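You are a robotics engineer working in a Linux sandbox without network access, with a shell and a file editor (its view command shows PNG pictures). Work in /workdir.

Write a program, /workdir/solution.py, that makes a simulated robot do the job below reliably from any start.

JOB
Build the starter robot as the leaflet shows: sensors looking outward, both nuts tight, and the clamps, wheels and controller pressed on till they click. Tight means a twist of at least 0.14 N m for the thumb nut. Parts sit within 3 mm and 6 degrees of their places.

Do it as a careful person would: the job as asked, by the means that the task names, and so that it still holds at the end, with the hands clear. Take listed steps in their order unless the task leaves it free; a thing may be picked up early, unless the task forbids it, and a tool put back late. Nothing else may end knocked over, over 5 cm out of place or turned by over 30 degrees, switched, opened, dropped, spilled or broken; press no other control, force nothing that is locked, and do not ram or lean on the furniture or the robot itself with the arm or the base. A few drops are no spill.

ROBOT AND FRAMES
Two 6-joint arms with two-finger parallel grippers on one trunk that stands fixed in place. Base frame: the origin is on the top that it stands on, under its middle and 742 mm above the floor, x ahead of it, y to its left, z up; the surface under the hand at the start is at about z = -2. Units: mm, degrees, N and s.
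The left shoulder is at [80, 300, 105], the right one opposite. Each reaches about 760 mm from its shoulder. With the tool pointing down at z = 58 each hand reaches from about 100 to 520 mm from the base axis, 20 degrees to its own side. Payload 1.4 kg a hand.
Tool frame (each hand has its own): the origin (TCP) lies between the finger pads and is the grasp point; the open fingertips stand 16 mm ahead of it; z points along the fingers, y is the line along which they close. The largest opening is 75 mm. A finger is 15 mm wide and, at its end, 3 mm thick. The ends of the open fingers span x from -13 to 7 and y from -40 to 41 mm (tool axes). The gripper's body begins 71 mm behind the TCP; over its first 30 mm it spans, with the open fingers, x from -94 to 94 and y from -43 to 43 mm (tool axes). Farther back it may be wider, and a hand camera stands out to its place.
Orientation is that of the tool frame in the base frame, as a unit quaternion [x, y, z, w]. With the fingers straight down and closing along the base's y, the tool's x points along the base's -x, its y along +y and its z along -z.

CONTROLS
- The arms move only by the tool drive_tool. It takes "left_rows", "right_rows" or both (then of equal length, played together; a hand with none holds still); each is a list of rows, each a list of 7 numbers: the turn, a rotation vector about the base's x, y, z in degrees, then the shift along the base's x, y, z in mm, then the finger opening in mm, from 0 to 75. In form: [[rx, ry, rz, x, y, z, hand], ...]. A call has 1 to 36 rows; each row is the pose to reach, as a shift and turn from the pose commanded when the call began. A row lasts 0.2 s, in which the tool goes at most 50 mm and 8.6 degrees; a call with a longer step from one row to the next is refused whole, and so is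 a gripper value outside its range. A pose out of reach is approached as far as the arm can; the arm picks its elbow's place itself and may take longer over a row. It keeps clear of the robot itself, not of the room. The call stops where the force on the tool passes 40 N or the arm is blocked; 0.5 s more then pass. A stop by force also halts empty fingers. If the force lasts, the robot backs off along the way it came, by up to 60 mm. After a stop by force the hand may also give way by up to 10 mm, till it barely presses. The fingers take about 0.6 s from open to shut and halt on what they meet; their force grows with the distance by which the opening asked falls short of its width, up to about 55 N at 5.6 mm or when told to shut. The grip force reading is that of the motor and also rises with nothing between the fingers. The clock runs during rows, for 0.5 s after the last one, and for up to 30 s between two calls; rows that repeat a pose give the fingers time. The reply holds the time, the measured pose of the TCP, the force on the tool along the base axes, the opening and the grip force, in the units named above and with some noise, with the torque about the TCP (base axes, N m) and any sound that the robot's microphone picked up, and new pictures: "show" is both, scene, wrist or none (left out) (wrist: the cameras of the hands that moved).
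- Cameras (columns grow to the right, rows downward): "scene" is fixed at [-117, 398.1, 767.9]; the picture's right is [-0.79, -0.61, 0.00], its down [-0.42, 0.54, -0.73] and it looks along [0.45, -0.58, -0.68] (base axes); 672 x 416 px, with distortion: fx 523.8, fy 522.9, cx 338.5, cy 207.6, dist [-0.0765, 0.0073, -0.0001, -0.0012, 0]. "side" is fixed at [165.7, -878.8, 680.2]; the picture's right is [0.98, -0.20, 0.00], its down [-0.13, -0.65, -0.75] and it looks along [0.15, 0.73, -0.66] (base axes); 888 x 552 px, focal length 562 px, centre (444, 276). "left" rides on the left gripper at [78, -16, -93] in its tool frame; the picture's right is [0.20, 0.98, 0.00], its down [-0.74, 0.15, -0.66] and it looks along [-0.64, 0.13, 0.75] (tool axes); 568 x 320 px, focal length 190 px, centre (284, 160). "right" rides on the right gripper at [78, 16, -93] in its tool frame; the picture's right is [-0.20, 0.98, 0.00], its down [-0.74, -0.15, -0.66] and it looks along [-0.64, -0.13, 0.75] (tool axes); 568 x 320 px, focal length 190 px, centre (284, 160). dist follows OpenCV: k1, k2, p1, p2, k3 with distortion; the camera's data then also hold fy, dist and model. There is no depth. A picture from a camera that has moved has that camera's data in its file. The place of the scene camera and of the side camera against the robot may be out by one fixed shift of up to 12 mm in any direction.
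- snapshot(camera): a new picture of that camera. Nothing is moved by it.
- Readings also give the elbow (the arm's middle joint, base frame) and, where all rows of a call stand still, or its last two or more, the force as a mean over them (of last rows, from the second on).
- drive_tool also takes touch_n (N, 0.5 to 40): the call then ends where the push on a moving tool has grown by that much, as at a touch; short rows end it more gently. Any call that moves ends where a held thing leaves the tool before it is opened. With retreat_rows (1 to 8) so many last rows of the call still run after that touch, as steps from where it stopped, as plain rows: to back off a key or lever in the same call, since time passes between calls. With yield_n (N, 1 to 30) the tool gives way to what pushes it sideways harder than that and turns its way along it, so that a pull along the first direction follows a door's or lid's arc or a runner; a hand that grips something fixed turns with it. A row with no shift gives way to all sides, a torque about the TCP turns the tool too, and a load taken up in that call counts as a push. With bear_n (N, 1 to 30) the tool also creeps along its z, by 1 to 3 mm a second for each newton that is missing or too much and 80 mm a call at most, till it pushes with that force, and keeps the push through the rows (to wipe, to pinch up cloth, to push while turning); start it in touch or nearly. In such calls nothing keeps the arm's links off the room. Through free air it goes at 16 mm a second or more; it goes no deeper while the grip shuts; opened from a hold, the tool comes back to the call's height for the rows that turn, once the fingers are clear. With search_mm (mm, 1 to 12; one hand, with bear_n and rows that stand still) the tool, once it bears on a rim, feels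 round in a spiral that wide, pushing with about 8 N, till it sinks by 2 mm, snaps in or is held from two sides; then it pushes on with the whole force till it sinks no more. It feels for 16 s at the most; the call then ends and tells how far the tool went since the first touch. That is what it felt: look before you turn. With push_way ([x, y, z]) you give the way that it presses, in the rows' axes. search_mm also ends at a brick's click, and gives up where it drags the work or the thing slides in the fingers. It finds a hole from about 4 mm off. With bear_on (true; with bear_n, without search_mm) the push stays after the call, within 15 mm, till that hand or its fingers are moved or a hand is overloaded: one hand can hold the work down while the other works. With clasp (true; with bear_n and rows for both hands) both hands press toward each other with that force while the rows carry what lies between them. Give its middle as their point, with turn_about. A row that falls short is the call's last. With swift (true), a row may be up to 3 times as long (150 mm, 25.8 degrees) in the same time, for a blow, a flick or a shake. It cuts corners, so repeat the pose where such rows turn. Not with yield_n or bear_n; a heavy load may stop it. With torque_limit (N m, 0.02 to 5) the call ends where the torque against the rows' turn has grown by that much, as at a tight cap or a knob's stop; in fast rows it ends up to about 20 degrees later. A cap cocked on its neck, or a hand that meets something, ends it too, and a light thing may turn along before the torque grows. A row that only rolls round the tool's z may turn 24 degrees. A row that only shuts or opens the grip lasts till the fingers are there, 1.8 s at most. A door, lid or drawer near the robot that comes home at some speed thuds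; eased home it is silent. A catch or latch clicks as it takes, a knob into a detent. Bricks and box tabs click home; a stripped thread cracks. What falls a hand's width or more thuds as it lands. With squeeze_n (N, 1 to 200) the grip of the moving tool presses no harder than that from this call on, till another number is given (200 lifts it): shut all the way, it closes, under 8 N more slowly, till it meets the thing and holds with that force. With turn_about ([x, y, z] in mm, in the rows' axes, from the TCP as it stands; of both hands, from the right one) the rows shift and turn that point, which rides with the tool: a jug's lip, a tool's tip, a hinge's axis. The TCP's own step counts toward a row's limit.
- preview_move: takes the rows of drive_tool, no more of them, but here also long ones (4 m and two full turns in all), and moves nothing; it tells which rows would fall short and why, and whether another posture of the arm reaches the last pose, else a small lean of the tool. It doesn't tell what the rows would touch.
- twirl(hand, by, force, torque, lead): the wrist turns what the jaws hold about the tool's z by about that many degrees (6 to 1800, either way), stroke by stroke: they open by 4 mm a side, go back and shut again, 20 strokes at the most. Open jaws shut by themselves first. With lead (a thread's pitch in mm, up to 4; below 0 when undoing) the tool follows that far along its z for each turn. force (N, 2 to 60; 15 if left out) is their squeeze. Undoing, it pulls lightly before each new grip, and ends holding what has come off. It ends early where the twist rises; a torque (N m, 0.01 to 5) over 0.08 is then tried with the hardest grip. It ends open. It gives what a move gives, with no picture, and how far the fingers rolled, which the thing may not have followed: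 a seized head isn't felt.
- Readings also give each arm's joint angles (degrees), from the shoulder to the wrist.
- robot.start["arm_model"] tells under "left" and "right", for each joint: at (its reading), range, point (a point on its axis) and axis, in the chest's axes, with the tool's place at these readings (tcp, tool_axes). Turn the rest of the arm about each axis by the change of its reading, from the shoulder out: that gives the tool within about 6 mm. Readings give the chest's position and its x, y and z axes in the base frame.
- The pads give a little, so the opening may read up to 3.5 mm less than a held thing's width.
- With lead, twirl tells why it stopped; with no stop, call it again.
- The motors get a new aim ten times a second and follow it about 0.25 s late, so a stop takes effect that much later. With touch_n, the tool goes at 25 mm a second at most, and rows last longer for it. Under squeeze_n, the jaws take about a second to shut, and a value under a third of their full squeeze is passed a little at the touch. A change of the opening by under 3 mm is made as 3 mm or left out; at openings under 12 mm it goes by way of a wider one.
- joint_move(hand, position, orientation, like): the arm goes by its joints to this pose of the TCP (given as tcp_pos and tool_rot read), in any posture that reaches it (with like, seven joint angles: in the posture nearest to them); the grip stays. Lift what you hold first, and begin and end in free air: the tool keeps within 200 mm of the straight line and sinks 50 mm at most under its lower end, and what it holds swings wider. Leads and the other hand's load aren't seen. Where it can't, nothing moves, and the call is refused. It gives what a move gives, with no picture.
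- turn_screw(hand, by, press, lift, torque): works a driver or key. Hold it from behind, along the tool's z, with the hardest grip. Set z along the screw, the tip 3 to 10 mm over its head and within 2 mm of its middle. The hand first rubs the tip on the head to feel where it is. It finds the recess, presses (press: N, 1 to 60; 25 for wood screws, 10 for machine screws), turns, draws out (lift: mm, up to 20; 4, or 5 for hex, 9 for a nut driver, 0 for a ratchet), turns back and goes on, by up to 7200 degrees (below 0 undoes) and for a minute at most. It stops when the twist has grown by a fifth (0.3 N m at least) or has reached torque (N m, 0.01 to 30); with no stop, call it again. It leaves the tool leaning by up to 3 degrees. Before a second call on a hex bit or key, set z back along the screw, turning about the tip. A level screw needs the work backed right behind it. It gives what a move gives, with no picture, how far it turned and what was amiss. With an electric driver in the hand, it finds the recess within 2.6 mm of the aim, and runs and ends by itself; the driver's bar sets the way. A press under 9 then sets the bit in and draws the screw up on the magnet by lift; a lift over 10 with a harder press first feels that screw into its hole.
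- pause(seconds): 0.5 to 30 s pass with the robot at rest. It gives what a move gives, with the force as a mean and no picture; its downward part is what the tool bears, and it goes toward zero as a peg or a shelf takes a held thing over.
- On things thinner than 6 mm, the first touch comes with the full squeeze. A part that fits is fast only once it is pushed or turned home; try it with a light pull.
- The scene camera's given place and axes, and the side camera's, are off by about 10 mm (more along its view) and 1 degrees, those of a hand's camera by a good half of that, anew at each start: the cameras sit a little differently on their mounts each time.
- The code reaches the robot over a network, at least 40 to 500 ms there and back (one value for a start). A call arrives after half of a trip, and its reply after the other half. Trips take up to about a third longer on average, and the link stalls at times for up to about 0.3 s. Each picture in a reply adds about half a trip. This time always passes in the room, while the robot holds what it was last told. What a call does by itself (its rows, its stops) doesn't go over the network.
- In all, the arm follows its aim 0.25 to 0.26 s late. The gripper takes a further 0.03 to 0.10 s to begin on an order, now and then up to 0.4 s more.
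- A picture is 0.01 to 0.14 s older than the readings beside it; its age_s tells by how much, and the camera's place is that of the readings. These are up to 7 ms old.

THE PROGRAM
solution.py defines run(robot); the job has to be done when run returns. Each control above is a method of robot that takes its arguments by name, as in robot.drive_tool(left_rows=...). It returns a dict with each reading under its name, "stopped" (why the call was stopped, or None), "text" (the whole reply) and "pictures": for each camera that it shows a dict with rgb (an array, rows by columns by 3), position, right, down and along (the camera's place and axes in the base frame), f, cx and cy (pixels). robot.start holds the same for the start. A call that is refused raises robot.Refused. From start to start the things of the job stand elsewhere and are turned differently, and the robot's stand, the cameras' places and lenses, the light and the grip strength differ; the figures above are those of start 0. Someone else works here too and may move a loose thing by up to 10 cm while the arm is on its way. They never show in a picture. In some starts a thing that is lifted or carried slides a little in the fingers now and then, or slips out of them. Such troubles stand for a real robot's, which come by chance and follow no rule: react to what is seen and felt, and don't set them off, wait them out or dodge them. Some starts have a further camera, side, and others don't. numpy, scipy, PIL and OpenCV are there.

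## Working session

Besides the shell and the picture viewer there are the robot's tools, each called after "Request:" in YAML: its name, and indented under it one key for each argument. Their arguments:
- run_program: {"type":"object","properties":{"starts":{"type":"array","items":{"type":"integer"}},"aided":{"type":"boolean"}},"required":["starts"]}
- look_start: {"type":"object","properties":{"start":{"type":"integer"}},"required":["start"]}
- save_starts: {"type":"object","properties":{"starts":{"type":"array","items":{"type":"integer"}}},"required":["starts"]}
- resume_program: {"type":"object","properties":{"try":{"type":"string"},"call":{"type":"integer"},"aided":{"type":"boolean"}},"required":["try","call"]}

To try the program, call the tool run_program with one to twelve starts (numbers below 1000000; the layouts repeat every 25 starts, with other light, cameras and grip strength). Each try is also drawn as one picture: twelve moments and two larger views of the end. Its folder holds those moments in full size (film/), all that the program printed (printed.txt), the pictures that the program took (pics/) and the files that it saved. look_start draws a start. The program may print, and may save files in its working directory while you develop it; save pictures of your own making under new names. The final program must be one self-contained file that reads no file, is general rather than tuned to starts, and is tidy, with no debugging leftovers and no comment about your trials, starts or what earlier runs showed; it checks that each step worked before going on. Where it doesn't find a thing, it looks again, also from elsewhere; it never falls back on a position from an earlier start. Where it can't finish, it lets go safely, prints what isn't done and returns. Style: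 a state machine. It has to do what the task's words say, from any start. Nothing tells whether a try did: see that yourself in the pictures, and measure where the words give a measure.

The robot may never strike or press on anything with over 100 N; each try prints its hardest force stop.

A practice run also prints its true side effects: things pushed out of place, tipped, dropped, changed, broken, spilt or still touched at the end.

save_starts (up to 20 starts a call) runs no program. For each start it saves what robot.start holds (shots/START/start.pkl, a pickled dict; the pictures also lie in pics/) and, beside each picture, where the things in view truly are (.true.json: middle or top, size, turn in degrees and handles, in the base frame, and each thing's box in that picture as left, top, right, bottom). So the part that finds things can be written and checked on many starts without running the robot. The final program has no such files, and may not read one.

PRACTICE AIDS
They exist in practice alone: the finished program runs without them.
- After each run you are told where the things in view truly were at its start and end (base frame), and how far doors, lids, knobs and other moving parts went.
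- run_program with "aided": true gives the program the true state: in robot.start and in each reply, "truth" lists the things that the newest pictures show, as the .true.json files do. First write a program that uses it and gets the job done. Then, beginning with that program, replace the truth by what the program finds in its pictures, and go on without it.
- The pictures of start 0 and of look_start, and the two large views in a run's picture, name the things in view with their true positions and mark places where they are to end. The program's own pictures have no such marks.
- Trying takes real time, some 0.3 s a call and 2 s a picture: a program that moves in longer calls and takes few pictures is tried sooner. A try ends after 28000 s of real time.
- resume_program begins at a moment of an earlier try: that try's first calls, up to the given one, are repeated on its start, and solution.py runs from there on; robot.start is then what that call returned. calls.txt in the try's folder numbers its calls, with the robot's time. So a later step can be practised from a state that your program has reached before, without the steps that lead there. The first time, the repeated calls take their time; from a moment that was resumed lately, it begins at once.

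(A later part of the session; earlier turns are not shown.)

```bash
cd /workdir && cat src/k_skills.py src/l_fastening.py src/m_builder.py exp/b2.py dev/aid.py dev/rec.py
```

```text
# ------------------------------------------------------------------ taking, setting down and fitting parts

HARDEST, HOME = 32.0, 1.7


class Handler(Planner):
    def watch(self, arm, reply, thing):
        """Takes in a picture that has to show the thing, and what the arm holds."""
        supports = self.look(arm, reply, thing)
        for wanted in (arm.held, thing):
            if wanted and supports[wanted] < SEEN * (0.5 if wanted is arm.held else 1):
                raise Lost(wanted)
        return supports

    def straddle(self, thing, stance, pose):
        """Brings the open fingers round the pinch of a stance at a pose in the frame of a thing."""
        arm, pinch = stance.arm, stance.grasp.pinch

        def tool(back):
            return self.over_floor(self.pose(thing) @ pose @ stance.twin @ stance.grasp.tool, pinch) @ shift(z=-back)

        self.watch(arm, self.travel(arm, arm.joints_for(tool(HOVER)), pinch.gap, show="wrist"), thing)
        self.watch(arm, arm.move(tool(24), 12, show="wrist"), thing)
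        arm.settle(tool(14), 2)
        self.watch(arm, arm.move(tool(9), 4, show="wrist"), thing)
        arm.settle(tool(0))

    def pick(self, thing, stance):
        arm, pinch = stance.arm, stance.grasp.pinch
        self.straddle(thing, stance, SAME)
        self.look(arm, arm.grip(pinch.width + 5, show="wrist"), thing)
        pads = shift(z=-PAD) @ inv(arm.tool) @ self.pose(thing) @ stance.twin @ stance.grasp.tool @ shift(z=PAD)
        arm.grip(0, squeeze_n=30)
        if not -4 < arm.gap - pinch.width < 2:
            arm.grip(pinch.gap)
            raise Lost(thing)
        if thing.kind.name + " stand" in KINDS and thing.offset is SAME:
            self.things.append(Thing(KINDS[thing.kind.name + " stand"], thing.place, SAME))
        pads = to_pose(to_step(pads) * (0, 1, 0, 1, 0, 1))
        arm.held, arm.grasp, thing.place = thing, stance.grasp, None
        arm.first_hold = thing.offset = shift(z=PAD) @ pads @ shift(z=-PAD) @ inv(stance.grasp.tool)
        arm.move(shift(z=12) @ arm.tool @ shift(z=-3), 5)
        self.watch(arm, arm.move(shift(z=10) @ arm.tool @ shift(z=-25), show="wrist"), thing)
        log(" picked", round(arm.gap - pinch.width, 1), to_step(thing.offset @ stance.grasp.tool))

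    def release(self, arm, width):
        """Opens the fingers as far as leaves them the most room on both their sides."""
        arm.held, obstacles = None, self.obstacles(arm.held)
        gap = max(np.ceil(width + np.arange(1.2, 10)),
                  key=lambda gap: min(self.clearance(arm, arm.tool, gap, obstacles), (gap - width) / 2) - abs(gap - width - 5) / 50)
        arm.grip(gap)
        log(" release", gap - width, round(arm.gap - gap, 1))
        if arm.gap < gap - 1:
            gap = max(arm.gap - 1, width + 0.5)
            arm.grip(0)
            arm.grip(gap)

    def set_down(self, thing, stance):
        """Puts the held part on the table at a station."""
        arm, station = stance.arm, stance.station

        def tool(height):
            return shift(z=height) @ station.pose @ stance.twin @ inv(thing.offset)

        def height():
            return carry(self.pose(thing), thing.kind.solid.corners)[:, 2].min() - self.world.table

        self.watch(arm, self.travel(arm, arm.joints_for(tool(40)), show="wrist"), thing)
        self.watch(arm, arm.move(tool(9), 10, show="wrist"), thing)
        arm.move(tool(4), 3)
        lag = arm.lag
        arm.move(shift(z=-height() - 4) @ arm.tool, 2.5)
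        arm.ease((lag + arm.lag) / 2)
        log(" set", round(height(), 1))
        lies = shift(*self.middle(thing) - carry(station.lies, thing.kind.solid.middle)) @ station.lies
        self.release(arm, stance.grasp.pinch.width)
        thing.place, thing.offset = self.world.new_place(), station.rest
        self.world.put(thing.place, lies @ inv(station.rest), (3, 3, 4))
        self.upset.add(thing.kind)
        arm.ease(lag)
        self.watch(arm, self.withdraw(arm), thing)

    def seat_tool(self, thing, stance, height):
        """The tool's pose with the held part that far short of its seat."""
        seat = stance.station.seat
        return self.pose(self.chassis) @ shift(*np.multiply(seat.way, height)) @ seat.pose @ stance.twin @ inv(thing.offset)

    def seat_error(self, thing, stance):
        """The turn and shift of the held part from its seat, in the chassis' axes."""
        middle = shift(*thing.kind.solid.middle)
        return apart(stance.station.seat.pose @ stance.twin @ middle, inv(self.pose(self.chassis)) @ self.pose(thing) @ middle)

    def seat_height(self, thing, stance):
        return self.seat_error(thing, stance)[3:] @ stance.station.seat.way

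    def line_up(self, thing, stance):
        """Brings the held part to just short of where it meets its seat."""
        arm, seat = stance.arm, stance.station.seat
        for height in (9, 4.5, 1.8, 4, 1.8, 4, 1.8):
            self.watch(arm, arm.move(self.seat_tool(thing, stance, seat.entry + height), 6, show="wrist"), self.chassis)
            if height < 2 and length(np.cross(self.seat_error(thing, stance)[3:], seat.way)) < 0.8:
                break
        if length(self.seat_error(thing, stance)[3:] - np.multiply(seat.way, seat.entry)) > 7:
            raise Trouble(f"something is in the way of the {thing.kind.name}")
        log(" above", self.seat_error(thing, stance), truth(self, thing, stance))

    def touch_look(self, arm, reply):
        """Takes in a picture after a touch that may have shifted the chassis."""
        self.world.loosen(self.chassis.place, 1.5)
        self.look(arm, reply, self.chassis)

    def sink(self, thing, stance, lag):
        """Lets the held part into its seat as far as it goes under a light push; gives how far it has yet to go."""
        arm, seat, before = stance.arm, stance.station.seat, np.inf
        while seat.snug - 1 < (height := self.seat_height(thing, stance)) < before - 1:
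            before, postures = height, arm.line(self.seat_tool(thing, stance, min(height, seat.entry + 1) - 5), 2)
            self.touch_look(arm, arm.send(np.add(postures + postures[-1:], lag), show="wrist"))
            log("  in", self.seat_error(thing, stance), arm.force, truth(self, thing, stance))
        return height

    def sweep(self, thing, stance, count):
        """Slides the held part, which rests on a rim, across the middle of its seat, each time a little differently."""
        arm, way, start = stance.arm, stance.station.seat.way, stance.arm.tool
        miss = self.seat_error(thing, stance)[3:] + 0.35 * np.cos(2.4 * count + np.array([0, np.pi / 2, 0]))
        across = self.pose(self.chassis)[:3, :3] @ np.cross(way, np.cross(way, miss))
        for _ in range(9):
            arm.play(arm.line(shift(*unit(across) * 2.2) @ arm.tool, 1.2))
            if apart(start, arm.tool)[3:] @ unit(across) > length(across) + 0.9:
                break
        log("  wiggled", self.seat_error(thing, stance), arm.force, truth(self, thing, stance))

    def press(self, arm, lag, force):
        """Presses down with about this force and lets off again; gives the force that was felt."""
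        arm.ease(lag + arm.strain(arm.joints, (0, 0, -force)))
        felt = length(arm.force)
        self.touch_look(arm, arm.ease(lag, show="wrist"))
        return felt

    def insert(self, thing, stance):
        """Feels the held part into its seat and presses it home, if it is of a kind that is pressed from above."""
        arm, seat, clicks = stance.arm, stance.station.seat, self.clicks
        lag, force = arm.lag, 20 if seat.snug else 8
        for count in range(10):
            height = self.sink(thing, stance, lag)
            if seat.hold in ("thread", "shaft") and height < seat.snug + 1.2:
                arm.ease(lag)
                return True
            if seat.hold in ("", "click") and height < seat.snug + 2.5:
                force *= min(1.3, HARDEST / self.press(arm, lag, force))
                log("  pushed", self.seat_error(thing, stance), round(force), truth(self, thing, stance))
                thing.home = self.clicks > clicks if seat.hold else self.seat_height(thing, stance) < HOME
                if thing.home:
                    return True
            elif count > 4:
                break
            self.sweep(thing, stance, count)
        arm.ease(lag)
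        return False

    def withdraw(self, arm):
        """Draws the opened fingers out of the work."""
        goal = arm.tool @ shift(z=-45)
        reply = arm.move(goal, 8, show="wrist")
        return arm.move(goal, 8, show="wrist") if reply["stopped"] else reply

    def fit(self, thing, stance):
        """Puts the held part into its seat and lets go."""
        arm, seat = stance.arm, stance.station.seat
        hover = shift(z=25) @ self.seat_tool(thing, stance, seat.entry + 3)
        self.watch(arm, self.travel(arm, arm.joints_for(hover), show="wrist"), self.chassis)
        for attempt in range(4):
            self.line_up(thing, stance)
            if attempt == 3:
                raise Trouble(f"the {thing.kind.name} does not go in")
            if self.insert(thing, stance):
                break
        if seat.hold == "thread":
            raise Stop(self, thing, stance)
        height = 0 if thing.home else self.seat_height(thing, stance)
        self.release(arm, stance.grasp.pinch.width)
        thing.place, thing.offset, thing.seat = self.chassis.place, shift(*np.multiply(seat.way, height)) @ seat.pose, seat
        self.fitted.append(thing)
        self.touch_look(arm, self.withdraw(arm))
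        log(" fitted", thing.home, truth(self, thing, stance))


# ------------------------------------------------------------------ making parts fast


class Fastener(Handler):
    def squeeze_on(self, wheel):
        """Presses a wheel home between its hub and the back of its motor."""
        motor = min((thing for thing in self.fitted if thing.kind is KINDS["motor"]), key=lambda thing: length(apart(thing.offset, wheel.offset)[3:]))
        stance, clicks = self.stance_at(AXLE_ENDS, self.pose(motor)), self.clicks
        arm = stance.arm
        self.straddle(self.chassis, stance, motor.offset)
        for force in (20, 35, 55):
            self.touch_look(arm, arm.grip(0, squeeze_n=force, show="wrist"))
            log("  squeezed", force, arm.gap, truth(self, wheel))
            if self.clicks > clicks:
                wheel.home, wheel.offset = True, wheel.seat.pose
                break
        self.release(arm, arm.gap + 1)
        self.touch_look(arm, self.withdraw(arm))


# ------------------------------------------------------------------ the state machine

PARTS = [kind for kind in KINDS.values() if kind.pinches]
PATIENCE = 4


class Builder(Fastener):
    """Each state is a method that does one step and gives the next state."""

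    def __init__(self, robot):
        super().__init__(robot)
        self.part = self.taking = self.putting = self.trouble = None
        self.setbacks = 0

    def build(self, state):
        while state and self.setbacks < PATIENCE:
            try:
                state = state()
            except Trouble as trouble:
                log("TROUBLE", trouble, where(trouble))
                self.trouble, self.setbacks, state = trouble, self.setbacks + 1, self.recover

    def open_seats(self):
        """The empty seats of the leaflet's first step that is not done."""
        empty = [seat for seat in SEATS if not any(thing.seat is seat for thing in self.fitted)]
        return [seat for seat in empty if seat.kind is empty[0].kind]

    def orient(self):
        self.locate_leaflet()
        self.survey(PARTS, 36)
        self.refine_leaflet()
        return self.choose

    def choose(self):
        log("", save(self))
        seats = self.open_seats()
        if any(thing not in self.things for thing in self.fitted) or not self.all_of(KINDS["chassis"]):
            return self.seek_chassis
        if not all(thing.home for thing in self.fitted):
            return self.fasten
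        if not seats:
            return None
        if all(thing.seat for thing in self.all_of(seats[0].kind)):
            return self.seek_part
        self.part, self.taking, self.putting = self.plan(seats)
        return self.deliver if self.holder(self.part) else self.take

    def seek_chassis(self):
        self.survey([KINDS["chassis"]], 25)
        if self.lacking([KINDS["chassis"]]):
            raise Trouble("the chassis was not found")
        for thing in self.fitted:
            thing.place = self.chassis.place
        self.things += self.fitted
        return self.choose

    def seek_part(self):
        kind = self.open_seats()[0].kind
        self.survey([kind], 6)
        self.upset |= set(self.lacking([kind]))
        self.survey([kind], 25)
        if all(thing.seat for thing in self.all_of(kind)):
            raise Trouble(f"no {kind.name} was found")
        return self.choose

    def take(self):
        self.pick(self.part, self.taking)
        return self.deliver

    def deliver(self):
        if self.putting.station.seat:
            self.fit(self.part, self.putting)
            self.setbacks = 0
        else:
            self.set_down(self.part, self.putting)
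        return self.choose

    def fasten(self):
        self.part = next(thing for thing in self.fitted if not thing.home)
        if self.part.kind is KINDS["wheel"]:
            self.squeeze_on(self.part)
        if not self.part.home:
            raise Trouble(f"the {self.part.kind.name} is not fast")
        return self.choose

    def recover(self):
        """Forgets what was lost and takes the hands up out of the work."""
        if isinstance(self.trouble, Lost):
            thing, arm = self.trouble.thing, self.holder(self.trouble.thing)
            if not arm or arm.gap < 6:
                self.forget(thing)
            if arm and arm.gap < 6:
                arm.held = None
                self.upset.add(thing.kind)
        for arm in self.arms:
            if arm.tool[2, 3] < self.world.table + 75:
                arm.command = None
                arm.move(shift(z=10) @ arm.tool @ shift(z=arm.tool[2, 3] - self.world.table - 80), 8)
        return self.choose


def main(robot):
    w=Builder(robot)
    if STATE: restore(w,STATE)
    w.build(w.choose if STATE else w.orient)
    print('home',sum(t.home for t in w.fitted),'calls',N(),'last',w.trouble if w.setbacks else '')
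np.set_printoptions(precision=1,suppress=True,linewidth=200)
TRUE={'robot chassis':('chassis',0),'motor clamp':('clamp',180),'wall sensor':('sensor',0),'drive wheel':('wheel',197),'spacer':('spacer',0),'thumb nut':('nut',0),'yellow battery':('battery',0),'deck board':('deck',0),'square motor':('motor',0)}
def note(**k): REC.log[-1][2].setdefault('notes',{}).update(k)
def N(): return len(REC.log)-1
_look=Watcher.look
def look(self,arm,reply,*wanted):
    s=_look(self,arm,reply,*wanted)
    note(**{'look':(arm.hand,arm.gap,arm.mount,[(t.kind.name,inv(arm.camera)@self.pose(t),s.get(t)) for t in self.things])})
    return s
Watcher.look=look
def from_truth(w,robot):
    for t in robot.start['truth']:
        if t['name'] in TRUE:
            n,y=TRUE[t['name']]; k=KINDS[n]
            th=w.add(k,SAME,shift(*t['centre'][:2])@turn(z=t['yaw']+y)@shift(*-k.solid.middle[:2]),(1,1,12 if n=='wheel' else 2))
            if n=='chassis': w.chassis=th
    for arm in w.arms:
        w.find_mount(arm,[(Picture(robot.start['pictures'][arm.hand]),arm.gap,arm.camera[2,:3])])
def extra(reply):
    return ' | '.join(l for l in reply['text'].split('\n') if not re.match(r'clock|left_|right_|chest|\w+ joints allow|truth|pictures|stops so far',l))[:260]
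NAMES={k:v[0] for k,v in TRUE.items()}
_scan=Surveyor.scan
def scan(self,arm,reply):
    _scan(self,arm,reply)
    note(**{'look':(arm.hand,arm.gap,arm.mount,[(t.kind.name,inv(arm.camera)@self.pose(t),None) for t in self.things])})
Surveyor.scan=scan
def report(w):
    T=[e[2]['truth'] for e in REC.log if 'truth' in e[2]]; out=[]
    for t in (T[-1] if T else []):
        if t['name'] not in NAMES: continue
        e=min([(length(w.middle(th)[:2]-t['centre'][:2])) for th in w.all_of(KINDS[NAMES[t['name']]])],default=999)
        out.append(f"{e:.0f}" if e<12 else f"{NAMES[t['name']]}{t['centre'][:2]}:{e:.0f}")
    print('err',*out,'| lack',[k.name for k in w.lacking([k for k in KINDS.values() if k.colours])],'unsure',[(t.kind.name,w.middle(t)[:2].round().tolist()) for t in w.things if w.loose(t) and not t.sure],'table',round(w.world.table,1))


LOG=open('dbg.txt','w') if __name__!='solution' and 'newlog' not in globals() else None
def log(*a):
    if a[0]: print(N(),*a,file=LOG,flush=True)
def tilts(sts): return [round(np.arcsin((s.station.pose@s.twin@s.grasp.tool)[2,0])/RAD) for s in sts if hasattr(s.station,'pose')]
_take=Room.take_in
def take_in(self,reply):
    if N() and extra(reply): log('   >',extra(reply))
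    return _take(self,reply)
Room.take_in=take_in
def snapshot(w):
    idx=lambda x,xs:next((i for i,y in enumerate(xs) if y is x),None)
    return dict(state=w.world.state,cov=w.world.cov,unseen=w.unseen,upset=[k.name for k in w.upset],
      things=[(t.kind.name,t.place,t.offset,idx(t.offset,t.kind.rests),idx(t.seat,SEATS),t.belief,t.lead,t.home,t in w.things,idx(w.holder(t),w.arms)) for t in w.things+[f for f in w.fitted if f not in w.things]],
      arms=[(a.mount,a.command,a.opening,a.first_hold,a.held and idx(a.grasp,a.held.kind.grasps)) for a in w.arms])
def save(w):
    pickle.dump(snapshot(w),open(f'state_{N()}.pkl','wb')); note(world=(w.world.state,None,[(t.kind.name,t.place,t.offset) for t in w.things]))
def restore(w,s):
    w.world.state,w.world.cov,w.unseen,w.upset=s['state'],s['cov'],s['unseen'],{KINDS[k] for k in s['upset']}
    w.things=[]
    for k,p,o,r,se,b,l,h,known,arm in s['things']:
        t=Thing(KINDS[k],p,o if r is None else KINDS[k].rests[r],None if se is None else SEATS[se],b,l,h)
        if known: w.things.append(t)
        if t.seat: w.fitted.append(t)
        if t.seat and h: t.offset=t.seat.pose
        if arm is not None: w.arms[arm].held=t
    w.leaflet=w.all_of(KINDS['leaflet'])[0]; w.views*=6
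    for a,v in zip(w.arms,s['arms']):
        a.mount,a.command,a.opening,a.first_hold,g=v
        if a.held: a.grasp=a.held.kind.grasps[g]
STATE=None
def where(e): return [(f.name,f.lineno) for f in traceback.extract_tb(e.__traceback__)][1:5]
def truth(w,thing,stance=None):
    seat=stance.station.seat if stance else thing.seat
    T=next((e[2]['truth'] for e in REC.log[::-1] if 'truth' in e[2]),[]); c=[t for t in T if t['name']=='robot chassis']
    if not c: return ''
    c=c[0]; C=inv(shift(*c['centre'])@turn(z=c['yaw'])@shift(z=-24.5)); want=carry(seat.pose,seat.kind.solid.middle)
    o=[(carry(C,t['centre'])-want,t['tilt']) for t in T if NAMES.get(t['name'],t['name'].split()[-1])==thing.kind.name or thing.kind.name in t['name']]
    o=min(o,key=lambda e:length(e[0]),default=None)
    return f"T{c['centre']}{c['yaw']:.0f}/{c['tilt']} ".replace('.0','')+(f"{o[0].round().astype(int)}/{o[1]}" if o and length(o[0])<60 else '-')


class Stop(Exception):
    def __init__(s,w,*a): save(w)




import pickle, time, traceback
class Rec:
    def __init__(s, robot):
        s.r=robot; s.start=robot.start
        for h in ('left','right'):
            if h not in s.start['pictures']: s.start['pictures'][h]=robot.snapshot(camera=h)['pictures'][h]
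        s.Refused=robot.Refused; s.log=[]; s.keep('start',{},robot.start)
    def keep(s,name,args,r):
        d={k:v for k,v in r.items() if k!='pictures'}
        d['pictures']={c:{k:v for k,v in p.items() if k!='rgb'} for c,p in r.get('pictures',{}).items()}
        s.log.append((name,args,d))
    def __getattr__(s,name):
        def f(**a):
            try: r=getattr(s.r,name)(**a)
            except s.Refused as e:
                s.log.append((name,a,{'refused':str(e)})); raise
            s.keep(name,a,r); return r
        return f
def run(robot):
    global REC
    REC=Rec(robot)
    try: main(REC)
    except Exception as e: print("CRASH",repr(e),[(f.name,f.lineno) for f in traceback.extract_tb(e.__traceback__)][-5:])
    finally: pickle.dump(REC.log,open('log.pkl','wb'))
```

```bash
cd /workdir && cat src/ia_leaflet.py src/ia_spotting.py src/ib_survey.py
```

```text
# ------------------------------------------------------------------ finding the leaflet, which the arms have to keep clear of


def leaflet_ink(across, up):
    """How dark the print is at points of the sheet: its title and its twelve drawings."""
    ink = 0.25 * (np.abs(across + 80) < 113) * (np.abs(up - 286) < 11)
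    for index, (y, x) in enumerate(itertools.product((215, 126, 46), (-150, -50, 50, 150))):
        radius, darkness = {0: (30, 0.75), 10: (37, 0.7), 11: (35, 0.7)}.get(index, (30, 0.36))
        ink = ink + darkness * np.clip((radius - np.hypot(across - x, up - y)) / 16 + 0.5, 0, 1)
    return ink


def leaflet_likeness(picture, camera, frames, backs, alongs):
    """How well the picture shows the leaflet's print, for each frame and each shift back from it and along it."""
    across, up = np.meshgrid(np.arange(alongs[0] - 250, alongs[-1] + 250, 10.0), np.arange(5, 300, 10.0))
    on_sheet = across.ravel() - alongs[:, None]
    inks, sheets = leaflet_ink(on_sheet, up.ravel()).T.astype(np.float32), (np.abs(on_sheet.T) < 210).astype(np.float32)
    red = cv2.GaussianBlur(picture.rgb[..., 0], None, 1.5)

    def likeness(frame):
        view = inv(camera) @ frame
        points = carry(view @ turn(x=60), np.dstack([across, up, 0 * up])) + backs[:, None, None, None] * view[:3, 1]
        strips = cv2.remap(red, np.vstack(picture.project(points)).astype(np.float32), None, cv2.INTER_LINEAR)
        paper = cv2.morphologyEx(strips, cv2.MORPH_CLOSE, np.ones((1, 11)))
        dark, lit = (values.reshape(len(backs), -1) for values in (1 - strips / (paper + 0.01), np.clip(3 * paper - 0.9, 0, 1)))
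        count, darks, ink = lit @ sheets + 1, lit * dark @ sheets, lit @ inks
        shared = np.maximum(lit * dark @ inks - darks * ink / count, 0)
        fit = shared ** 2 / (lit * dark ** 2 @ sheets - darks ** 2 / count + 1) / (lit @ inks ** 2 - ink ** 2 / count + 1)
        return count * fit ** 2 * (carry(turn(x=-60), inv(view)[:3, 3])[2] + 0.87 * backs > 40)[:, None]

    return np.array([likeness(frame) for frame in frames])


def find_leaflet(views, near=None):
    """The leaflet's pose on the table, from (picture, camera) pairs; anywhere, or near a pose."""
    if near is None:
        frames, backs, alongs = [turn(z=yaw) for yaw in range(-210, 31, 4)], np.arange(0, 750, 12.0), np.arange(-720, 721, 12.0)
    else:
        frames, backs, alongs = [near @ turn(z=yaw) for yaw in range(-8, 9)], np.arange(-45, 46, 3.0), np.arange(-45, 46, 3.0)
    scores = sum(leaflet_likeness(picture, camera, frames, backs, alongs) for picture, camera in views)
    frame, back, along = np.unravel_index(scores.argmax(), scores.shape)
    return frames[frame] @ shift(alongs[along], backs[back]), scores.max()


# ------------------------------------------------------------------ spotting parts in a picture

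GRID, FARTHEST = 1.5, 340.0


@dataclass(eq=False)
class Find:
    """A part that a picture seems to show: how it rests, its pose in the camera, and how well it fits."""
    kind: Kind
    rest: np.ndarray
    pose: np.ndarray
    fit: float
    support: float = 0.0
    hue: float = 0.0
    shown: float = 0.0
    lead: float = 0.0

    @property
    def score(self):
        return self.support + 0.5 * self.hue + 0.3 * self.fit - 0.08 * (self.rest is not SAME)

    @property
    def middle(self):
        return carry(self.pose, self.kind.solid.middle)


class Overhead:
    """A picture redrawn on a level grid just over the table, in tones against the bare table around."""

    def __init__(self, picture, camera, table, scene, area):
        self.picture, self.camera, self.table, self.scene = picture, camera, table, scene
        steps = np.arange(-FARTHEST - 60, FARTHEST + 60, GRID)
        self.points = np.dstack(np.meshgrid(steps + camera[0, 3], steps + camera[1, 3], table + 10, indexing="ij"))
        seen = carry(inv(camera), self.points)
        pixels = picture.project(seen)
        self.rays = seen / np.maximum(seen[..., 2:], 1)
        free = picture.holds(pixels) & (length(seen) < FARTHEST + 60) & area(self.points)
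        free[free] = render(scene, self.rays[free], camera[2, :3])[0] < 0
        self.free = ndimage.binary_erosion(free, iterations=2)
        tone = tones(np.maximum(picture.sample(pixels), 0))
        bare = (self.free & (length(tone[..., 1:]) < 0.3) & (tone[..., 0] > -1.2)).astype(np.float32)[..., None]
        around = cv2.blur(tone * bare, (71, 71)) / (cv2.blur(bare, (71, 71))[..., None] + 1e-4)
        filled = np.clip(np.where(bare, tone, around) * 100 + 160, 0, 255).astype(np.uint8)
        self.tone = tone - (cv2.medianBlur(filled, 31).astype(np.float32) - 159.5) / 100
        light = self.tone[..., 0]
        detail = cv2.GaussianBlur((light - cv2.GaussianBlur(light, None, 2)) ** 2, None, 1.5)
        hue = length(self.tone[..., 1:])
        self.oddness = (light / np.where(light > 0, 0.12, 0.3)) ** 2 + (hue / 0.09) ** 2 + np.minimum(detail / 0.035 ** 2, 4)
        self.layers = np.dstack([self.tone, np.minimum(self.oddness, 8), self.free]).reshape(-1, 5).T.astype(np.float32, order="C")

    def gain(self, cells, expected):
        """Up to 1, how much better than the bare table an expected tone explains these cells; light and gloss may alter it."""
        light, red, yellow, oddness, free = self.layers.take(cells[0] * len(self.free) + cells[1], axis=1, mode="clip")
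        misfit = (((light - expected[..., 0]) / 0.42) ** 2 +
                  ((red - expected[..., 1]) ** 2 + (yellow - expected[..., 2]) ** 2) / (0.09 + 0.3 * length(expected[..., 1:])) ** 2)
        return np.clip((oddness - 2 - misfit) / 4, -0.5, 1) * free

    def shows(self, point):
        """From 0 to 1, how plainly a part at this point of the camera's frame would be seen."""
        eye, way = self.camera[:3, 3], self.camera[:3, :3] @ point
        x, y = ((eye + way * (self.points[0, 0, 2] - eye[2]) / way[2] - self.points[0, 0])[:2] / GRID).astype(int).clip(8, len(self.free) - 8)
        return self.free[x - 8:x + 8, y - 8:y + 8].all() * np.clip((FARTHEST - length(point)) / 120, 0, 1)

    def seeds(self, kind):
        """The cells round which most has the colours of this kind."""
        odd, likeness = np.nonzero(self.free & (self.oddness > 2)), np.zeros(self.free.shape, np.float32)
        likeness[odd] = np.max([self.gain(odd, tones(np.array(colour))) for colour in kind.colours], 0).clip(0)
        size = kind.solid.radius / GRID
        likeness = cv2.GaussianBlur(likeness, None, size / 3.5)
        peaks = np.argwhere((likeness == cv2.dilate(likeness, np.ones((int(size) + 4,) * 2))) & (likeness > 0.14))
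        return sorted(peaks, key=lambda cell: -likeness[tuple(cell)])[:kind.count + 4]

    def template(self, kind, pose, seed, stride, reach):
        """The cells near a seed that a part at this pose in the camera covers, and its tones there."""
        patch = np.clip(seed[:, None] + stride * np.mgrid[-reach:reach + 1, -reach:reach + 1].reshape(2, -1), 0, len(self.free) - 1)
        owner, _, colour = render([(kind.solid, pose)], self.rays[tuple(patch)], self.camera[2, :3])
        return patch[:, owner == 0], tones(colour[owner == 0]).astype(np.float32)

    def on_table(self, kind, rest, yaw, ray):
        """The pose in the camera of a part that rests on the table with its middle on this ray."""
        level, eye, way = turn(z=yaw) @ rest, self.camera[:3, 3], self.camera[:3, :3] @ ray
        middle = carry(level, kind.solid.middle)
        return inv(self.camera) @ shift(*(eye + way * (self.table + middle[2] - eye[2]) / way[2] - middle)) @ level

    def match(self, kind, rest, yaw, seed):
        """The best place near a seed for a part that rests and is turned like this."""
        stride = max(round(kind.solid.radius / 16), 1)
        cells, expected = self.template(kind, self.on_table(kind, rest, yaw, self.rays[tuple(seed)]), seed, stride, 18)
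        moves = np.clip(seed[:, None] + stride * np.mgrid[-5:6, -5:6].reshape(2, -1), 0, len(self.free) - 1) - seed[:, None]
        gains = self.gain(cells[:, None] + moves[..., None], expected).sum(1)
        ray = self.rays[tuple(seed + moves[:, gains.argmax()])]
        return Find(kind, rest, self.on_table(kind, rest, yaw, ray), gains.max() / (len(expected) + 10))

    def refine(self, find, seed):
        """Fits the edges of a find, and measures how far its hues agree and how much of it is shown."""
        solid = find.kind.solid
        about = restep(shift(*-carry(self.camera, find.middle)) @ self.camera @ find.pose)
        spread = np.array([1.5, 1.5, 7, solid.radius / 9, solid.radius / 9, 3])
        seen = sight(self.picture, [(solid, find.pose), *self.scene], 0, self.camera[2, :3], about * spread ** 2 @ about.T)
        find.pose, find.support = seen.pose, min(seen.support, 1.35 * seen.weakest) * seen.count / (seen.count + 4)
        cells, expected = self.template(find.kind, find.pose, seed, 1, int(1.5 * solid.radius))
        free = self.free[tuple(cells)]
        one, other = (tone[free, 1:] * np.minimum(1.5 * np.exp(tone[free, :1]), 1) for tone in (expected, self.tone[tuple(cells)]))
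        find.hue = 1 - 2 * ((one - other) ** 2).sum() / ((one ** 2).sum() + (other ** 2).sum() + 0.02 * len(one) + 1e-6)
        find.shown = free.sum() / (len(free) + 1)
        return find

    def finds(self, kind, rests):
        """The best find at each seed, with its lead over other ways in which the part might lie there."""
        for seed in self.seeds(kind):
            peaks = []
            for rest in rests:
                ring = [self.match(kind, rest, yaw, seed) for yaw in np.arange(0, kind.period(rest), 15)]
                top = np.argmax([find.fit for find in ring])
                tops = [find for index, find in enumerate(ring) if find.fit >= max(ring[index - 1].fit, ring[index + 1 - len(ring)].fit)]
                if ring[top].fit > 0.12:
                    peaks += {*sorted(tops, key=lambda find: -find.fit)[:3], ring[top - len(ring) // 2]}
            peaks.sort(key=lambda find: -find.fit)
            if max((self.refine(find, seed).support for find in peaks[:2 * len(rests)]), default=0) > 0.15:
                peaks = peaks[:2 * len(rests)] + [self.refine(find, seed) for find in peaks[2 * len(rests):]]
                best, *others = sorted(peaks, key=lambda find: -find.score)
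                rivals = [find.score for find in others if kind.turned(inv(best.pose) @ find.pose) > 25]
                best.lead = min(best.score - max(rivals, default=0), 0.3)
                yield best


# ------------------------------------------------------------------ looking over the table

CELLS = np.mgrid[-90:900:25, -750:751:25, 10:11].reshape(3, -1).T.astype(float)
NARROW = 14.0
CLEAR_FIND, LEAFLET_FOUND = 0.38, 150


def stated_camera(data):
    pose = shift(*data["position"])
    pose[:3, :3] = Rotation.from_matrix(np.c_[data["right"], data["down"], data["along"]]).as_matrix()
    return pose


def around(point, width):
    """A bell of height 1 over the cells of the table."""
    return np.exp(-0.5 * (length(CELLS[:, :2] - point[:2]) / width) ** 2)


class Surveyor(Watcher):
    def __init__(self, robot):
        super().__init__(robot)
        self.leaflet, self.unseen, self.upset, self.fitted = None, np.ones(len(CELLS)), set(), []
        self.views = [(arm, arm.joints, Picture(robot.start["pictures"][arm.hand])) for arm in self.arms]
        for arm, _, picture in self.views:
            self.find_mount(arm, [(picture, arm.gap, arm.camera[2, :3])])

    def middle(self, thing):
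        return carry(self.pose(thing), thing.kind.solid.middle)

    def all_of(self, kind):
        return [thing for thing in self.things if thing.kind is kind]

    def loose(self, thing):
        return bool(thing.kind.colours) and not thing.seat and not self.holder(thing)

    def forget(self, thing):
        """Drops what is known of a thing and of what is fitted on it, and draws the next looks to where it was."""
        self.unseen += 3 * around(self.middle(thing), 70)
        gone = [thing] + self.fitted * (thing.kind is KINDS["chassis"])
        self.things = [other for other in self.things if other not in gone]

    def hand_views(self):
        return [(picture, self.world.tool(arm.hand, joints) @ arm.mount) for arm, joints, picture in self.views]

    def locate_leaflet(self):
        """Finds the leaflet in the first pictures, or else with the arms tucked in and turned to and fro."""
        fixed = [data for camera, data in self.robot.start["pictures"].items() if camera not in HANDS]
        for swing in (None, 0, 35, -35, 70):
            for arm in self.arms * (swing is not None):
                goal = folded(self.views[HANDS.index(arm.hand)][1][0] + max(swing, 0) * INWARD[arm.hand], roll=swing)
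                reply = self.follow(arm, postures_between(arm.hand, arm.joints, goal, 30), NARROW, show="both")
                self.views.append((arm, arm.joints, Picture(reply["pictures"][arm.hand])))
                fixed[0] = reply["pictures"]["scene"]
            pose, score = find_leaflet([(Picture(data), stated_camera(data)) for data in fixed] + self.hand_views())
            if score > LEAFLET_FOUND:
                self.leaflet = self.add(KINDS["leaflet"], SAME, pose, 0)
                return
        raise Trouble("the leaflet was not found")

    def refine_leaflet(self):
        pose, score = find_leaflet(self.hand_views()[-10:], self.pose(self.leaflet))
        if score > LEAFLET_FOUND:
            self.world.put(self.leaflet.place, pose, 0)

    def kit_area(self, points):
        """How likely a part is to lie at these points: the kit is spread in front of the leaflet and beside it."""
        along, back, _ = np.moveaxis(carry(inv(self.pose(self.leaflet)), points), -1, 0)
        return (np.clip((590 - np.abs(along)) / 170, 0, 1) * np.clip((560 + back) / 160, 0, 1) *
                (back < np.where(np.abs(along) < 200, 20, 170)))

    def sharpness(self, arm, tool):
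        """For each cell of the table, how well the hand's camera shows it from this pose, from 0 to 1."""
        picture, view, hand = self.views[HANDS.index(arm.hand)][2], inv(tool @ arm.mount), inv(arm.mount)
        points = carry(view, CELLS)
        seen = (points[:, 2] > 20) & picture.holds(picture.project(points), 22) & (length(points) < FARTHEST + 40)
        scene = [(fingers(NARROW + 10), hand), (fingers(0), hand), (housing(arm.hand, NARROW), hand), (FIXTURES, view),
                 (LEAFLET, view @ self.pose(self.leaflet))]
        seen[seen] = render(scene, points[seen] / points[seen, 2:], np.zeros(3))[0] < 0
        return seen * np.clip((FARTHEST + 40 - length(points)) / 150, 0, 1)

    def viewpoints(self, margin):
        """The poses from which the table can be looked at, each with its arm and what it shows."""
        found, leaflet = [], self.pose(self.leaflet)
        obstacles = self.obstacles() + [(self.leaflet.kind, leaflet @ shift(x, -margin)) for x in (-margin, margin)]
        stances = [(reach, 105, 0, roll) for reach in (170, 250, 330, 410) for roll in (-100, -50, 0, 50, 100)]
        stances += [(reach, height, tilt, roll) for reach, height, tilt in ((490, 105, -15), (580, 105, -35)) for roll in (-80, -35, 0, 35, 80)]
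        for arm, swing, (reach, height, tilt, roll) in itertools.product(self.arms, range(-75, 106, 15), stances):
            tool = (shift(*BASE[arm.hand][:2], height) @ turn(z=swing * INWARD[arm.hand]) @ shift(reach) @
                    turn(y=tilt) @ DOWN @ turn(z=roll))
            if (self.kit_area(tool[:3, 3]) > 0 and joint_room(arm.joints_for(tool)) > 2 and
                    self.clearance(arm, tool, NARROW, obstacles) > 12):
                found.append((arm, tool, self.sharpness(arm, tool)))
        return found

    def spot(self, arm, picture):
        """The clear finds of a picture, no two at one place; doubtful ones draw the next looks."""
        chassis = KINDS["chassis"]
        built = [thing for thing in self.things if thing.seat or self.holder(thing) or thing is self.leaflet]
        built += self.all_of(chassis) * any(thing.seat for thing in built)
        robot = [(FIXTURES, inv(arm.camera)), (HAND.solid, inv(arm.camera) @ self.other(arm).tool)]
        view = Overhead(picture, arm.camera, self.world.table, self.scene(arm, built) + robot, lambda points: self.kit_area(points) > 0)
        kinds = [kind for kind in KINDS.values() if kind.colours and sum(thing.kind is kind for thing in built) < kind.count]
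        if self.fitted and chassis in kinds:
            pieces = CHASSIS.pieces + [piece for thing in self.fitted for piece in placed(thing.offset, thing.kind.solid.pieces)]
            finds = [replace(find, kind=chassis) for find in view.finds(replace(chassis, solid=Solid(pieces)), [SAME])]
        else:
            finds = [find for kind in kinds for find in view.finds(kind, kind.rests if kind in self.upset else [SAME])]
        clear = []
        for find in sorted(finds, key=lambda find: -find.score - find.support - min(find.kind.solid.radius, 30) / 100):
            if any(length(unit(find.middle) * length(other.middle) - other.middle) <
                   0.75 * max(find.kind.solid.radius, min(other.kind.solid.radius, 45)) for other in clear):
                continue
            if find.support > CLEAR_FIND and find.shown > 0.7 and find.hue > 0:
                clear.append(find)
            elif find.support > 0.3 and find.hue > 0.3 and len(self.all_of(find.kind)) < find.kind.count:
                self.unseen *= 1 + 3 * around(carry(arm.camera, find.middle), 20)
        return clear, view

    def surprise(self, arm, find, thing):
        """The slopes, weight and size of the turn and shift from where a thing is expected to a find."""
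        middle, found = self.middle(thing), arm.camera @ find.pose
        slopes = self.world.slopes(arm.hand, arm.joints, thing.place, shift(*middle))[2:]
        sight_line, period = np.r_[0, unit(carry(arm.camera, find.middle) - arm.camera[:3, 3])], thing.kind.period(find.rest)
        yaw = (yaw_of(found @ inv(self.pose(thing))) + period / 2) % period - period / 2
        alike = find.rest is thing.offset and abs(yaw) < 30
        weight = np.diag([alike * (period > 45) / 7 ** 2, *[1 / 2.5 ** 2] * 3]) - np.outer(sight_line, sight_line) / 2.51 ** 2
        return slopes, weight, np.r_[yaw, carry(arm.camera, find.middle) - middle], alike

    def oddness(self, arm, find, thing):
        slopes, weight, miss, _ = self.surprise(arm, find, thing)
        return miss @ np.linalg.solve(np.eye(4) + weight @ slopes @ self.world.cov @ slopes.T, weight @ miss)

    def credit(self, arm, find, thing):
        """Learns from a find that shows this thing."""
        slopes, weight, miss, alike = self.surprise(arm, find, thing)
        self.world.learn(slopes, weight, weight @ miss)
        worth = np.clip((find.support - 0.3) / 0.15, 0, 1.5) * min(250 / length(find.middle), 1) ** 2
        thing.belief, thing.lead = min(thing.belief + worth, 2.3), min(thing.lead + (1 if alike else -1) * find.lead * worth, 0.3)
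        if thing.lead < 0:
            thing.offset, thing.lead = find.rest, -thing.lead
            self.world.put(thing.place, arm.camera @ find.pose @ inv(find.rest), (3, 3, 7))

    def scan(self, arm, reply):
        """Takes in the parts that the picture of a reply shows, and doubts those that it should show and doesn't."""
        picture = Picture(reply["pictures"][arm.hand])
        self.views.append((arm, arm.joints, picture))
        self.unseen *= 1 - 0.8 * self.sharpness(arm, arm.tool)
        finds, view = self.spot(arm, picture)
        missed = [thing for thing in self.things if self.loose(thing)]
        while finds:
            pairs = [(self.oddness(arm, find, thing), find, thing) for find in finds for thing in missed if thing.kind is find.kind]
            oddness, find, thing = min(pairs + [(20, finds[0], None)], key=lambda pair: pair[0])
            finds.remove(find)
            missed = [other for other in missed if other is not thing]
            self.credit(arm, find, thing or self.add(find.kind, find.rest, arm.camera @ find.pose, (200, 200, 40)))
        for thing in missed:
            thing.belief -= 0.7 * view.shows(carry(inv(arm.camera), self.middle(thing)))
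        self.weed(missed)

    def weed(self, missed):
        """Forgets things that are disbelieved, one too many of their kind, or a piece of a larger one."""
        for kind in KINDS.values():
            ranked = sorted(self.all_of(kind), key=lambda thing: -thing.belief - 9 * (not self.loose(thing)) + 0.1 * (thing in missed))
            larger = [other for other in self.things if other.kind.solid.radius > kind.solid.radius + 5 and other.belief > 1]
            for index, thing in enumerate(ranked):
                within = any(other.kind.solid.distance(carry(inv(self.pose(other)), [self.middle(thing)]), 9) < 3 and
                             (other not in missed or thing in missed) for other in larger)
                if self.loose(thing) and (thing.belief < 0 or within or (index >= kind.count and ranked[kind.count - 1].sure)):
                    self.things.remove(thing)

    def lacking(self, kinds):
        return [kind for kind in kinds if sum(thing.sure for thing in self.all_of(kind)) < kind.count]

    def survey(self, kinds, looks):
        """Looks from one place after another until all parts of these kinds are known for sure."""
        used = []
        for count in range(looks):
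            if not self.lacking(kinds):
                break
            if count in (0, 5, 10):
                if count:
                    self.refine_leaflet()
                viewpoints = self.viewpoints(50 if len(self.views) < 9 else 10)
            interest = self.unseen * self.kit_area(CELLS) * any(len(self.all_of(kind)) < kind.count for kind in kinds)
            interest += sum(4 * around(self.middle(thing), 15) for thing in self.things if thing.kind in kinds and not thing.sure)
            arm, tool, _ = max(viewpoints, key=lambda view: view[2] @ interest * all(length(apart(view[1], old)) > 30 for old in used))
            used.append(tool)
            with contextlib.suppress(Trouble):
                self.scan(arm, self.travel(arm, arm.joints_for(tool), None if arm.held else NARROW, show="wrist"))
```

```bash
cd /workdir && cat v.py lg.py ins.py mv.py tr.py tt.py dp.py tl.py ed.py mk.sh
```

```text
# v.py RUN [-s scale] [-c cols] [-b x0,y0,x1,y1] [-n (no overlay)] call...
from tl import *
import argparse
ap=argparse.ArgumentParser(); ap.add_argument('run'); ap.add_argument('calls',nargs='+'); ap.add_argument('-s',type=float,default=2.5); ap.add_argument('-c',type=int,default=2); ap.add_argument('-b',default='174,20,394,220'); ap.add_argument('-n',action='store_true')
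a=ap.parse_args(); d,L=newlog(a.run); ims=[]; bx=(0,0,568,320) if a.b=='f' else tuple(map(int,a.b.split(',')))
for c in a.calls:
    n=int(c.rstrip('n')); lk=L[n][2].get('notes',{}).get('look')
    for h in L[n][2]['pictures']:
        if h not in HANDS: continue
        sc=[]
        if lk and lk[0]==h and not a.n and not c.endswith('n'): sc=[(KINDS[k].solid,P) for k,P,_ in lk[3] if k in KINDS]+[(fingers(lk[1]),inv(lk[2]))]
        im=draw(getpic(d,L,n,h),sc,bx,a.s); cv2.putText(im,f'{n} '+(' '.join(f'{k[:4]}{v:.2f}' for k,_,v in lk[3] if v is not None) if lk else ''),(3,14),0,.45,(0,0,255),1); ims.append(im)
montage(ims,a.c,'/tmp/m.png')
from tl import *
d,L=newlog(sys.argv[1]); h=sys.argv[4] if len(sys.argv)>4 else None
np.set_printoptions(precision=1)
for n in range(int(sys.argv[2]),min(int(sys.argv[3])+1,len(L))):
    nm,a,r=L[n]; hh=h or a.get('hand') or ('left' if 'left_rows' in a else 'right')
    if hh+'_tcp_pos' not in r: print(n,nm,r.get('refused','')); continue
    rows=a.get(hh+'_rows',[[0]*7])
    print(n,hh[0],len(rows),np.array(rows[-1][3:]),{k:v for k,v in a.items() if 'rows' not in k and k!='show'} or '','P'*('show' in a),r[hh+'_tcp_pos'],r[hh+'_force'],r[hh+'_finger_gap'],' | '.join(l for l in r['text'].split('\n') if not re.match(r'clock|left_|right_|chest|\w+ joints allow|truth|pictures|stops so',l))[:200])
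# ins.py RUN from to : compact insertion trace
import sys,re
out=[]
for l in open(f'/workdir/runs/{sys.argv[1]}/dbg.txt'):
    n=int(l.split()[0])
    if not int(sys.argv[2])<=n<=int(sys.argv[3]): continue
    w=l.split()[1]; v=re.findall(r'\[([^\]]*)\]',l)
    if w=='plan': out.append('\n'+l.strip()[:70]+'\n')
    elif w in('above','in','wiggled','pushed','tap'):
        e=v[0].split(); out.append(('\n %d '%n if w=='above' else '')+w[0]+'('+','.join(e[3:])+') ')
    elif w in ('>','TROUBLE','fitted'): out.append(' '.join(l.split()[1:])[:70]+' ')
print(''.join(out))
# mv.py RUN [a b]: true moves of things that no hand is near
from tl import *
d,L=newlog(sys.argv[1]); a,b=(map(int,sys.argv[2:4]) if len(sys.argv)>2 else (0,len(L))); last={}
for n,(nm,ar,r) in enumerate(L):
    if 'truth' not in r: continue
    cur={}
    for t in r['truth']: cur.setdefault(t['name'],[]).append(t)
    for k,ts in cur.items():
        old=last.setdefault(k,[])
        for t in ts:
            ds=[length(np.subtract(o['centre'],t['centre'])) for o in old]
            if ds and min(ds)<5: old[int(np.argmin(ds))]=t; continue
            tcp=min(length(np.subtract(r[h+'_tcp_pos'],t['centre'])) for h in HANDS)
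            if a<=n<=b and n and tcp>(0 if 'chassis' in k else 50): print(n,r['clock'],k,t['centre'],t['yaw'],'tilt',t['tilt'],'hand',round(tcp))
            old.append(t)
# tr.py RUN call... : true poses in the chassis frame
from tl import *
d,L=newlog(sys.argv[1]); np.set_printoptions(precision=1)
for n in map(int,sys.argv[2:]):
    T=L[n][2].get('truth',[]); c=[t for t in T if t['name']=='robot chassis']
    if not c: print(n,'no chassis'); continue
    c=c[0]; C=inv(shift(*c['centre'])@turn(z=c['yaw']))
    print(n,c['centre'],c['yaw'],c.get('size'),[(t['name'].split()[-1],carry(C,t['centre']).round(1).tolist(),round(wrap(t['yaw']-c['yaw']))) for t in T if t is not c and length(carry(C,t['centre'])[:2])<70])
# tt.py RUN name a b : truth of the thing of that name nearest to the moving hand
from tl import *
d,L=newlog(sys.argv[1])
for n in range(int(sys.argv[3]),min(int(sys.argv[4])+1,len(L))):
    nm,a,r=L[n]; h=a.get('hand') or ('left' if 'left_rows' in a else 'right')
    T=[t for t in r.get('truth',[]) if sys.argv[2] in t['name']]
    if not T: continue
    t=min(T,key=lambda t:length(np.subtract(t['centre'],r[h+'_tcp_pos'])))
    print(n,h[0],r[h+'_tcp_pos'],'F',np.round(r[h+'_force']).astype(int),'gap',r[h+'_finger_gap'],'|',str(t['centre']).replace('.0',''),t['yaw'],t['tilt'])
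# dp.py RUN kind a b : estimate of nearest thing of a kind in the tool frame, and errors against truth (relative to chassis / table)
from tl import *
d,L=newlog(sys.argv[1]); k=sys.argv[2]; np.set_printoptions(precision=1)
NM={'motor':'square motor','clamp':'motor clamp','battery':'yellow battery','sensor':'wall sensor','wheel':'drive wheel','spacer':'spacer','nut':'thumb nut','deck':'deck board'}
for n in range(int(sys.argv[3]),int(sys.argv[4])+1):
    r=L[n][2]; lk=r.get('notes',{}).get('look')
    if not lk: continue
    h,gap,M,ths=lk; C=[P for kk,P,s in ths if kk=='chassis'][0]; cs=[s for kk,P,s in ths if kk=='chassis'][0]
    P,s=min([(P,s) for kk,P,s in ths if kk==k],key=lambda e:length(carry(M@e[0],KINDS[k].solid.middle)))
    mid=KINDS[k].solid.middle; e=carry(inv(C)@P,mid); T=r['truth']; c=[t for t in T if t['name']=='robot chassis']
    tr=''
    if c:
        c=c[0]; Ct=inv(shift(*c['centre'])@turn(z=c['yaw'])@shift(z=-24.5)); tr=min([e-carry(Ct,t['centre']) for t in T if t['name']==NM[k]],key=length)
    print(n,h[0],'tool',carry(M@P,mid),'sup',s and round(s,2),cs and round(cs,2),'tcp over table',round((inv(C)@inv(M))[2,3],1),'read-that',round(r[h+'_tcp_pos'][2]-(inv(C)@inv(M))[2,3],1),'err',tr)
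print(M[:3,3])
import sys,glob,pickle,os
for f in sorted(glob.glob('/workdir/src/*.py')): exec(compile(open(f).read(),f,'exec'))
from montage import montage
np.set_printoptions(precision=2,suppress=True,linewidth=200)
def load(run):
    L=pickle.load(open(f'/workdir/runs/{run}/log.pkl','rb'))
    for d in L:
        for p in d['pictures'].values(): p['rgb']=cv2.imdecode(p['rgb'],1)
    return L
def campose(p):
    T=np.eye(4);T[:3,0]=p['right'];T[:3,1]=p['down'];T[:3,2]=p['along'];T[:3,3]=p['position']
    u,_,v=np.linalg.svd(T[:3,:3]);T[:3,:3]=u@v
    return T
def proj(p,X):
    c=carry(inv(campose(p)),X);return c[...,:2]/c[...,2:]*p['f']+[p['cx'],p['cy']]
def crop(im,c,r,s,g=1.0):
    M=np.array([[s,0,(r-c[0])*s],[0,s,(r-c[1])*s]],float)
    o=cv2.warpAffine(im,M,(int(2*r*s),int(2*r*s)),flags=cv2.INTER_CUBIC)
    return (255*(o[...,::-1]/255.)**g).astype(np.uint8)
def rd(d,h):
    T=shift(*d[h+'_tcp_pos']); T[:3,:3]=Rotation.from_quat(d[h+'_tool_rot']).as_matrix(); return T

def newlog(run):
    d=glob.glob(f'/workdir/runs/{run}*')[0] if not os.path.isdir(f'/workdir/runs/{run}') else f'/workdir/runs/{run}'
    return d,pickle.load(open(d+'/log.pkl','rb'))
def getpic(d,L,n,h):
    fs=sorted(glob.glob(f'{d}/pics/*_{h}.png'),key=lambda f:int(os.path.basename(f).split('_')[0])); ns=[i for i,e in enumerate(L) if h in e[2].get('pictures',{})]
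    p=dict(L[n][2]['pictures'][h]); p['rgb']=cv2.imread(fs[ns.index(n)-len(ns)])[...,::-1].copy(); return p
def draw(p,scene,box,s,which=None,g=.8):
    pic=Picture(p); x0,y0,x1,y1=box
    im=(np.clip(pic.rgb*.72,0,1)**g*255).astype(np.uint8)[y0:y1,x0:x1,::-1]
    im=cv2.resize(im,None,fx=s,fy=s,interpolation=cv2.INTER_CUBIC)
    for i in (range(len(scene)) if which is None else which):
        if carry(scene[i][1],scene[i][0].middle)[2]<20: continue
        try: m=Match(pic,scene,i,np.array([0,0,-1.]),2,2.5)
        except Exception: continue
        for q in (m.pixels+.5-(x0,y0))*s-.5: cv2.circle(im,tuple(np.rint(q).astype(int).tolist()),0 if s<3 else 1,[(0,255,0),(255,0,255),(0,0,255),(255,255,0)][i%4],-1)
    return im
def sub(p,a,b,n=1):
    import glob
    p=p if '/' in p or p.endswith('.py') else glob.glob(f'/workdir/src/{p}_*.py')[0]
    s=open(p).read(); assert a in s,(p,a); open(p,'w').write(s.replace(a,b) if n==0 else s.replace(a,b,n))
def cut(p,a,z,b):
    """replace from a up to (not including) z"""
    import glob
    p=p if '/' in p or p.endswith('.py') else glob.glob(f'/workdir/src/{p}_*.py')[0]
    s=open(p).read(); i=s.index(a); j=s.index(z,i+1) if z else len(s); open(p,'w').write(s[:i]+b+s[j:])
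#!/bin/bash
# [RESUME=runs/X/state_N.pkl] ./mk.sh exp/X.py
cd /workdir; cat src/*.py dev/rec.py dev/aid.py "$@" > solution.py
[ -n "$RESUME" ] && echo "import base64; STATE=pickle.loads(base64.b64decode('$(base64 -w0 $RESUME)'))" >> solution.py
python3 -c "import solution"
```

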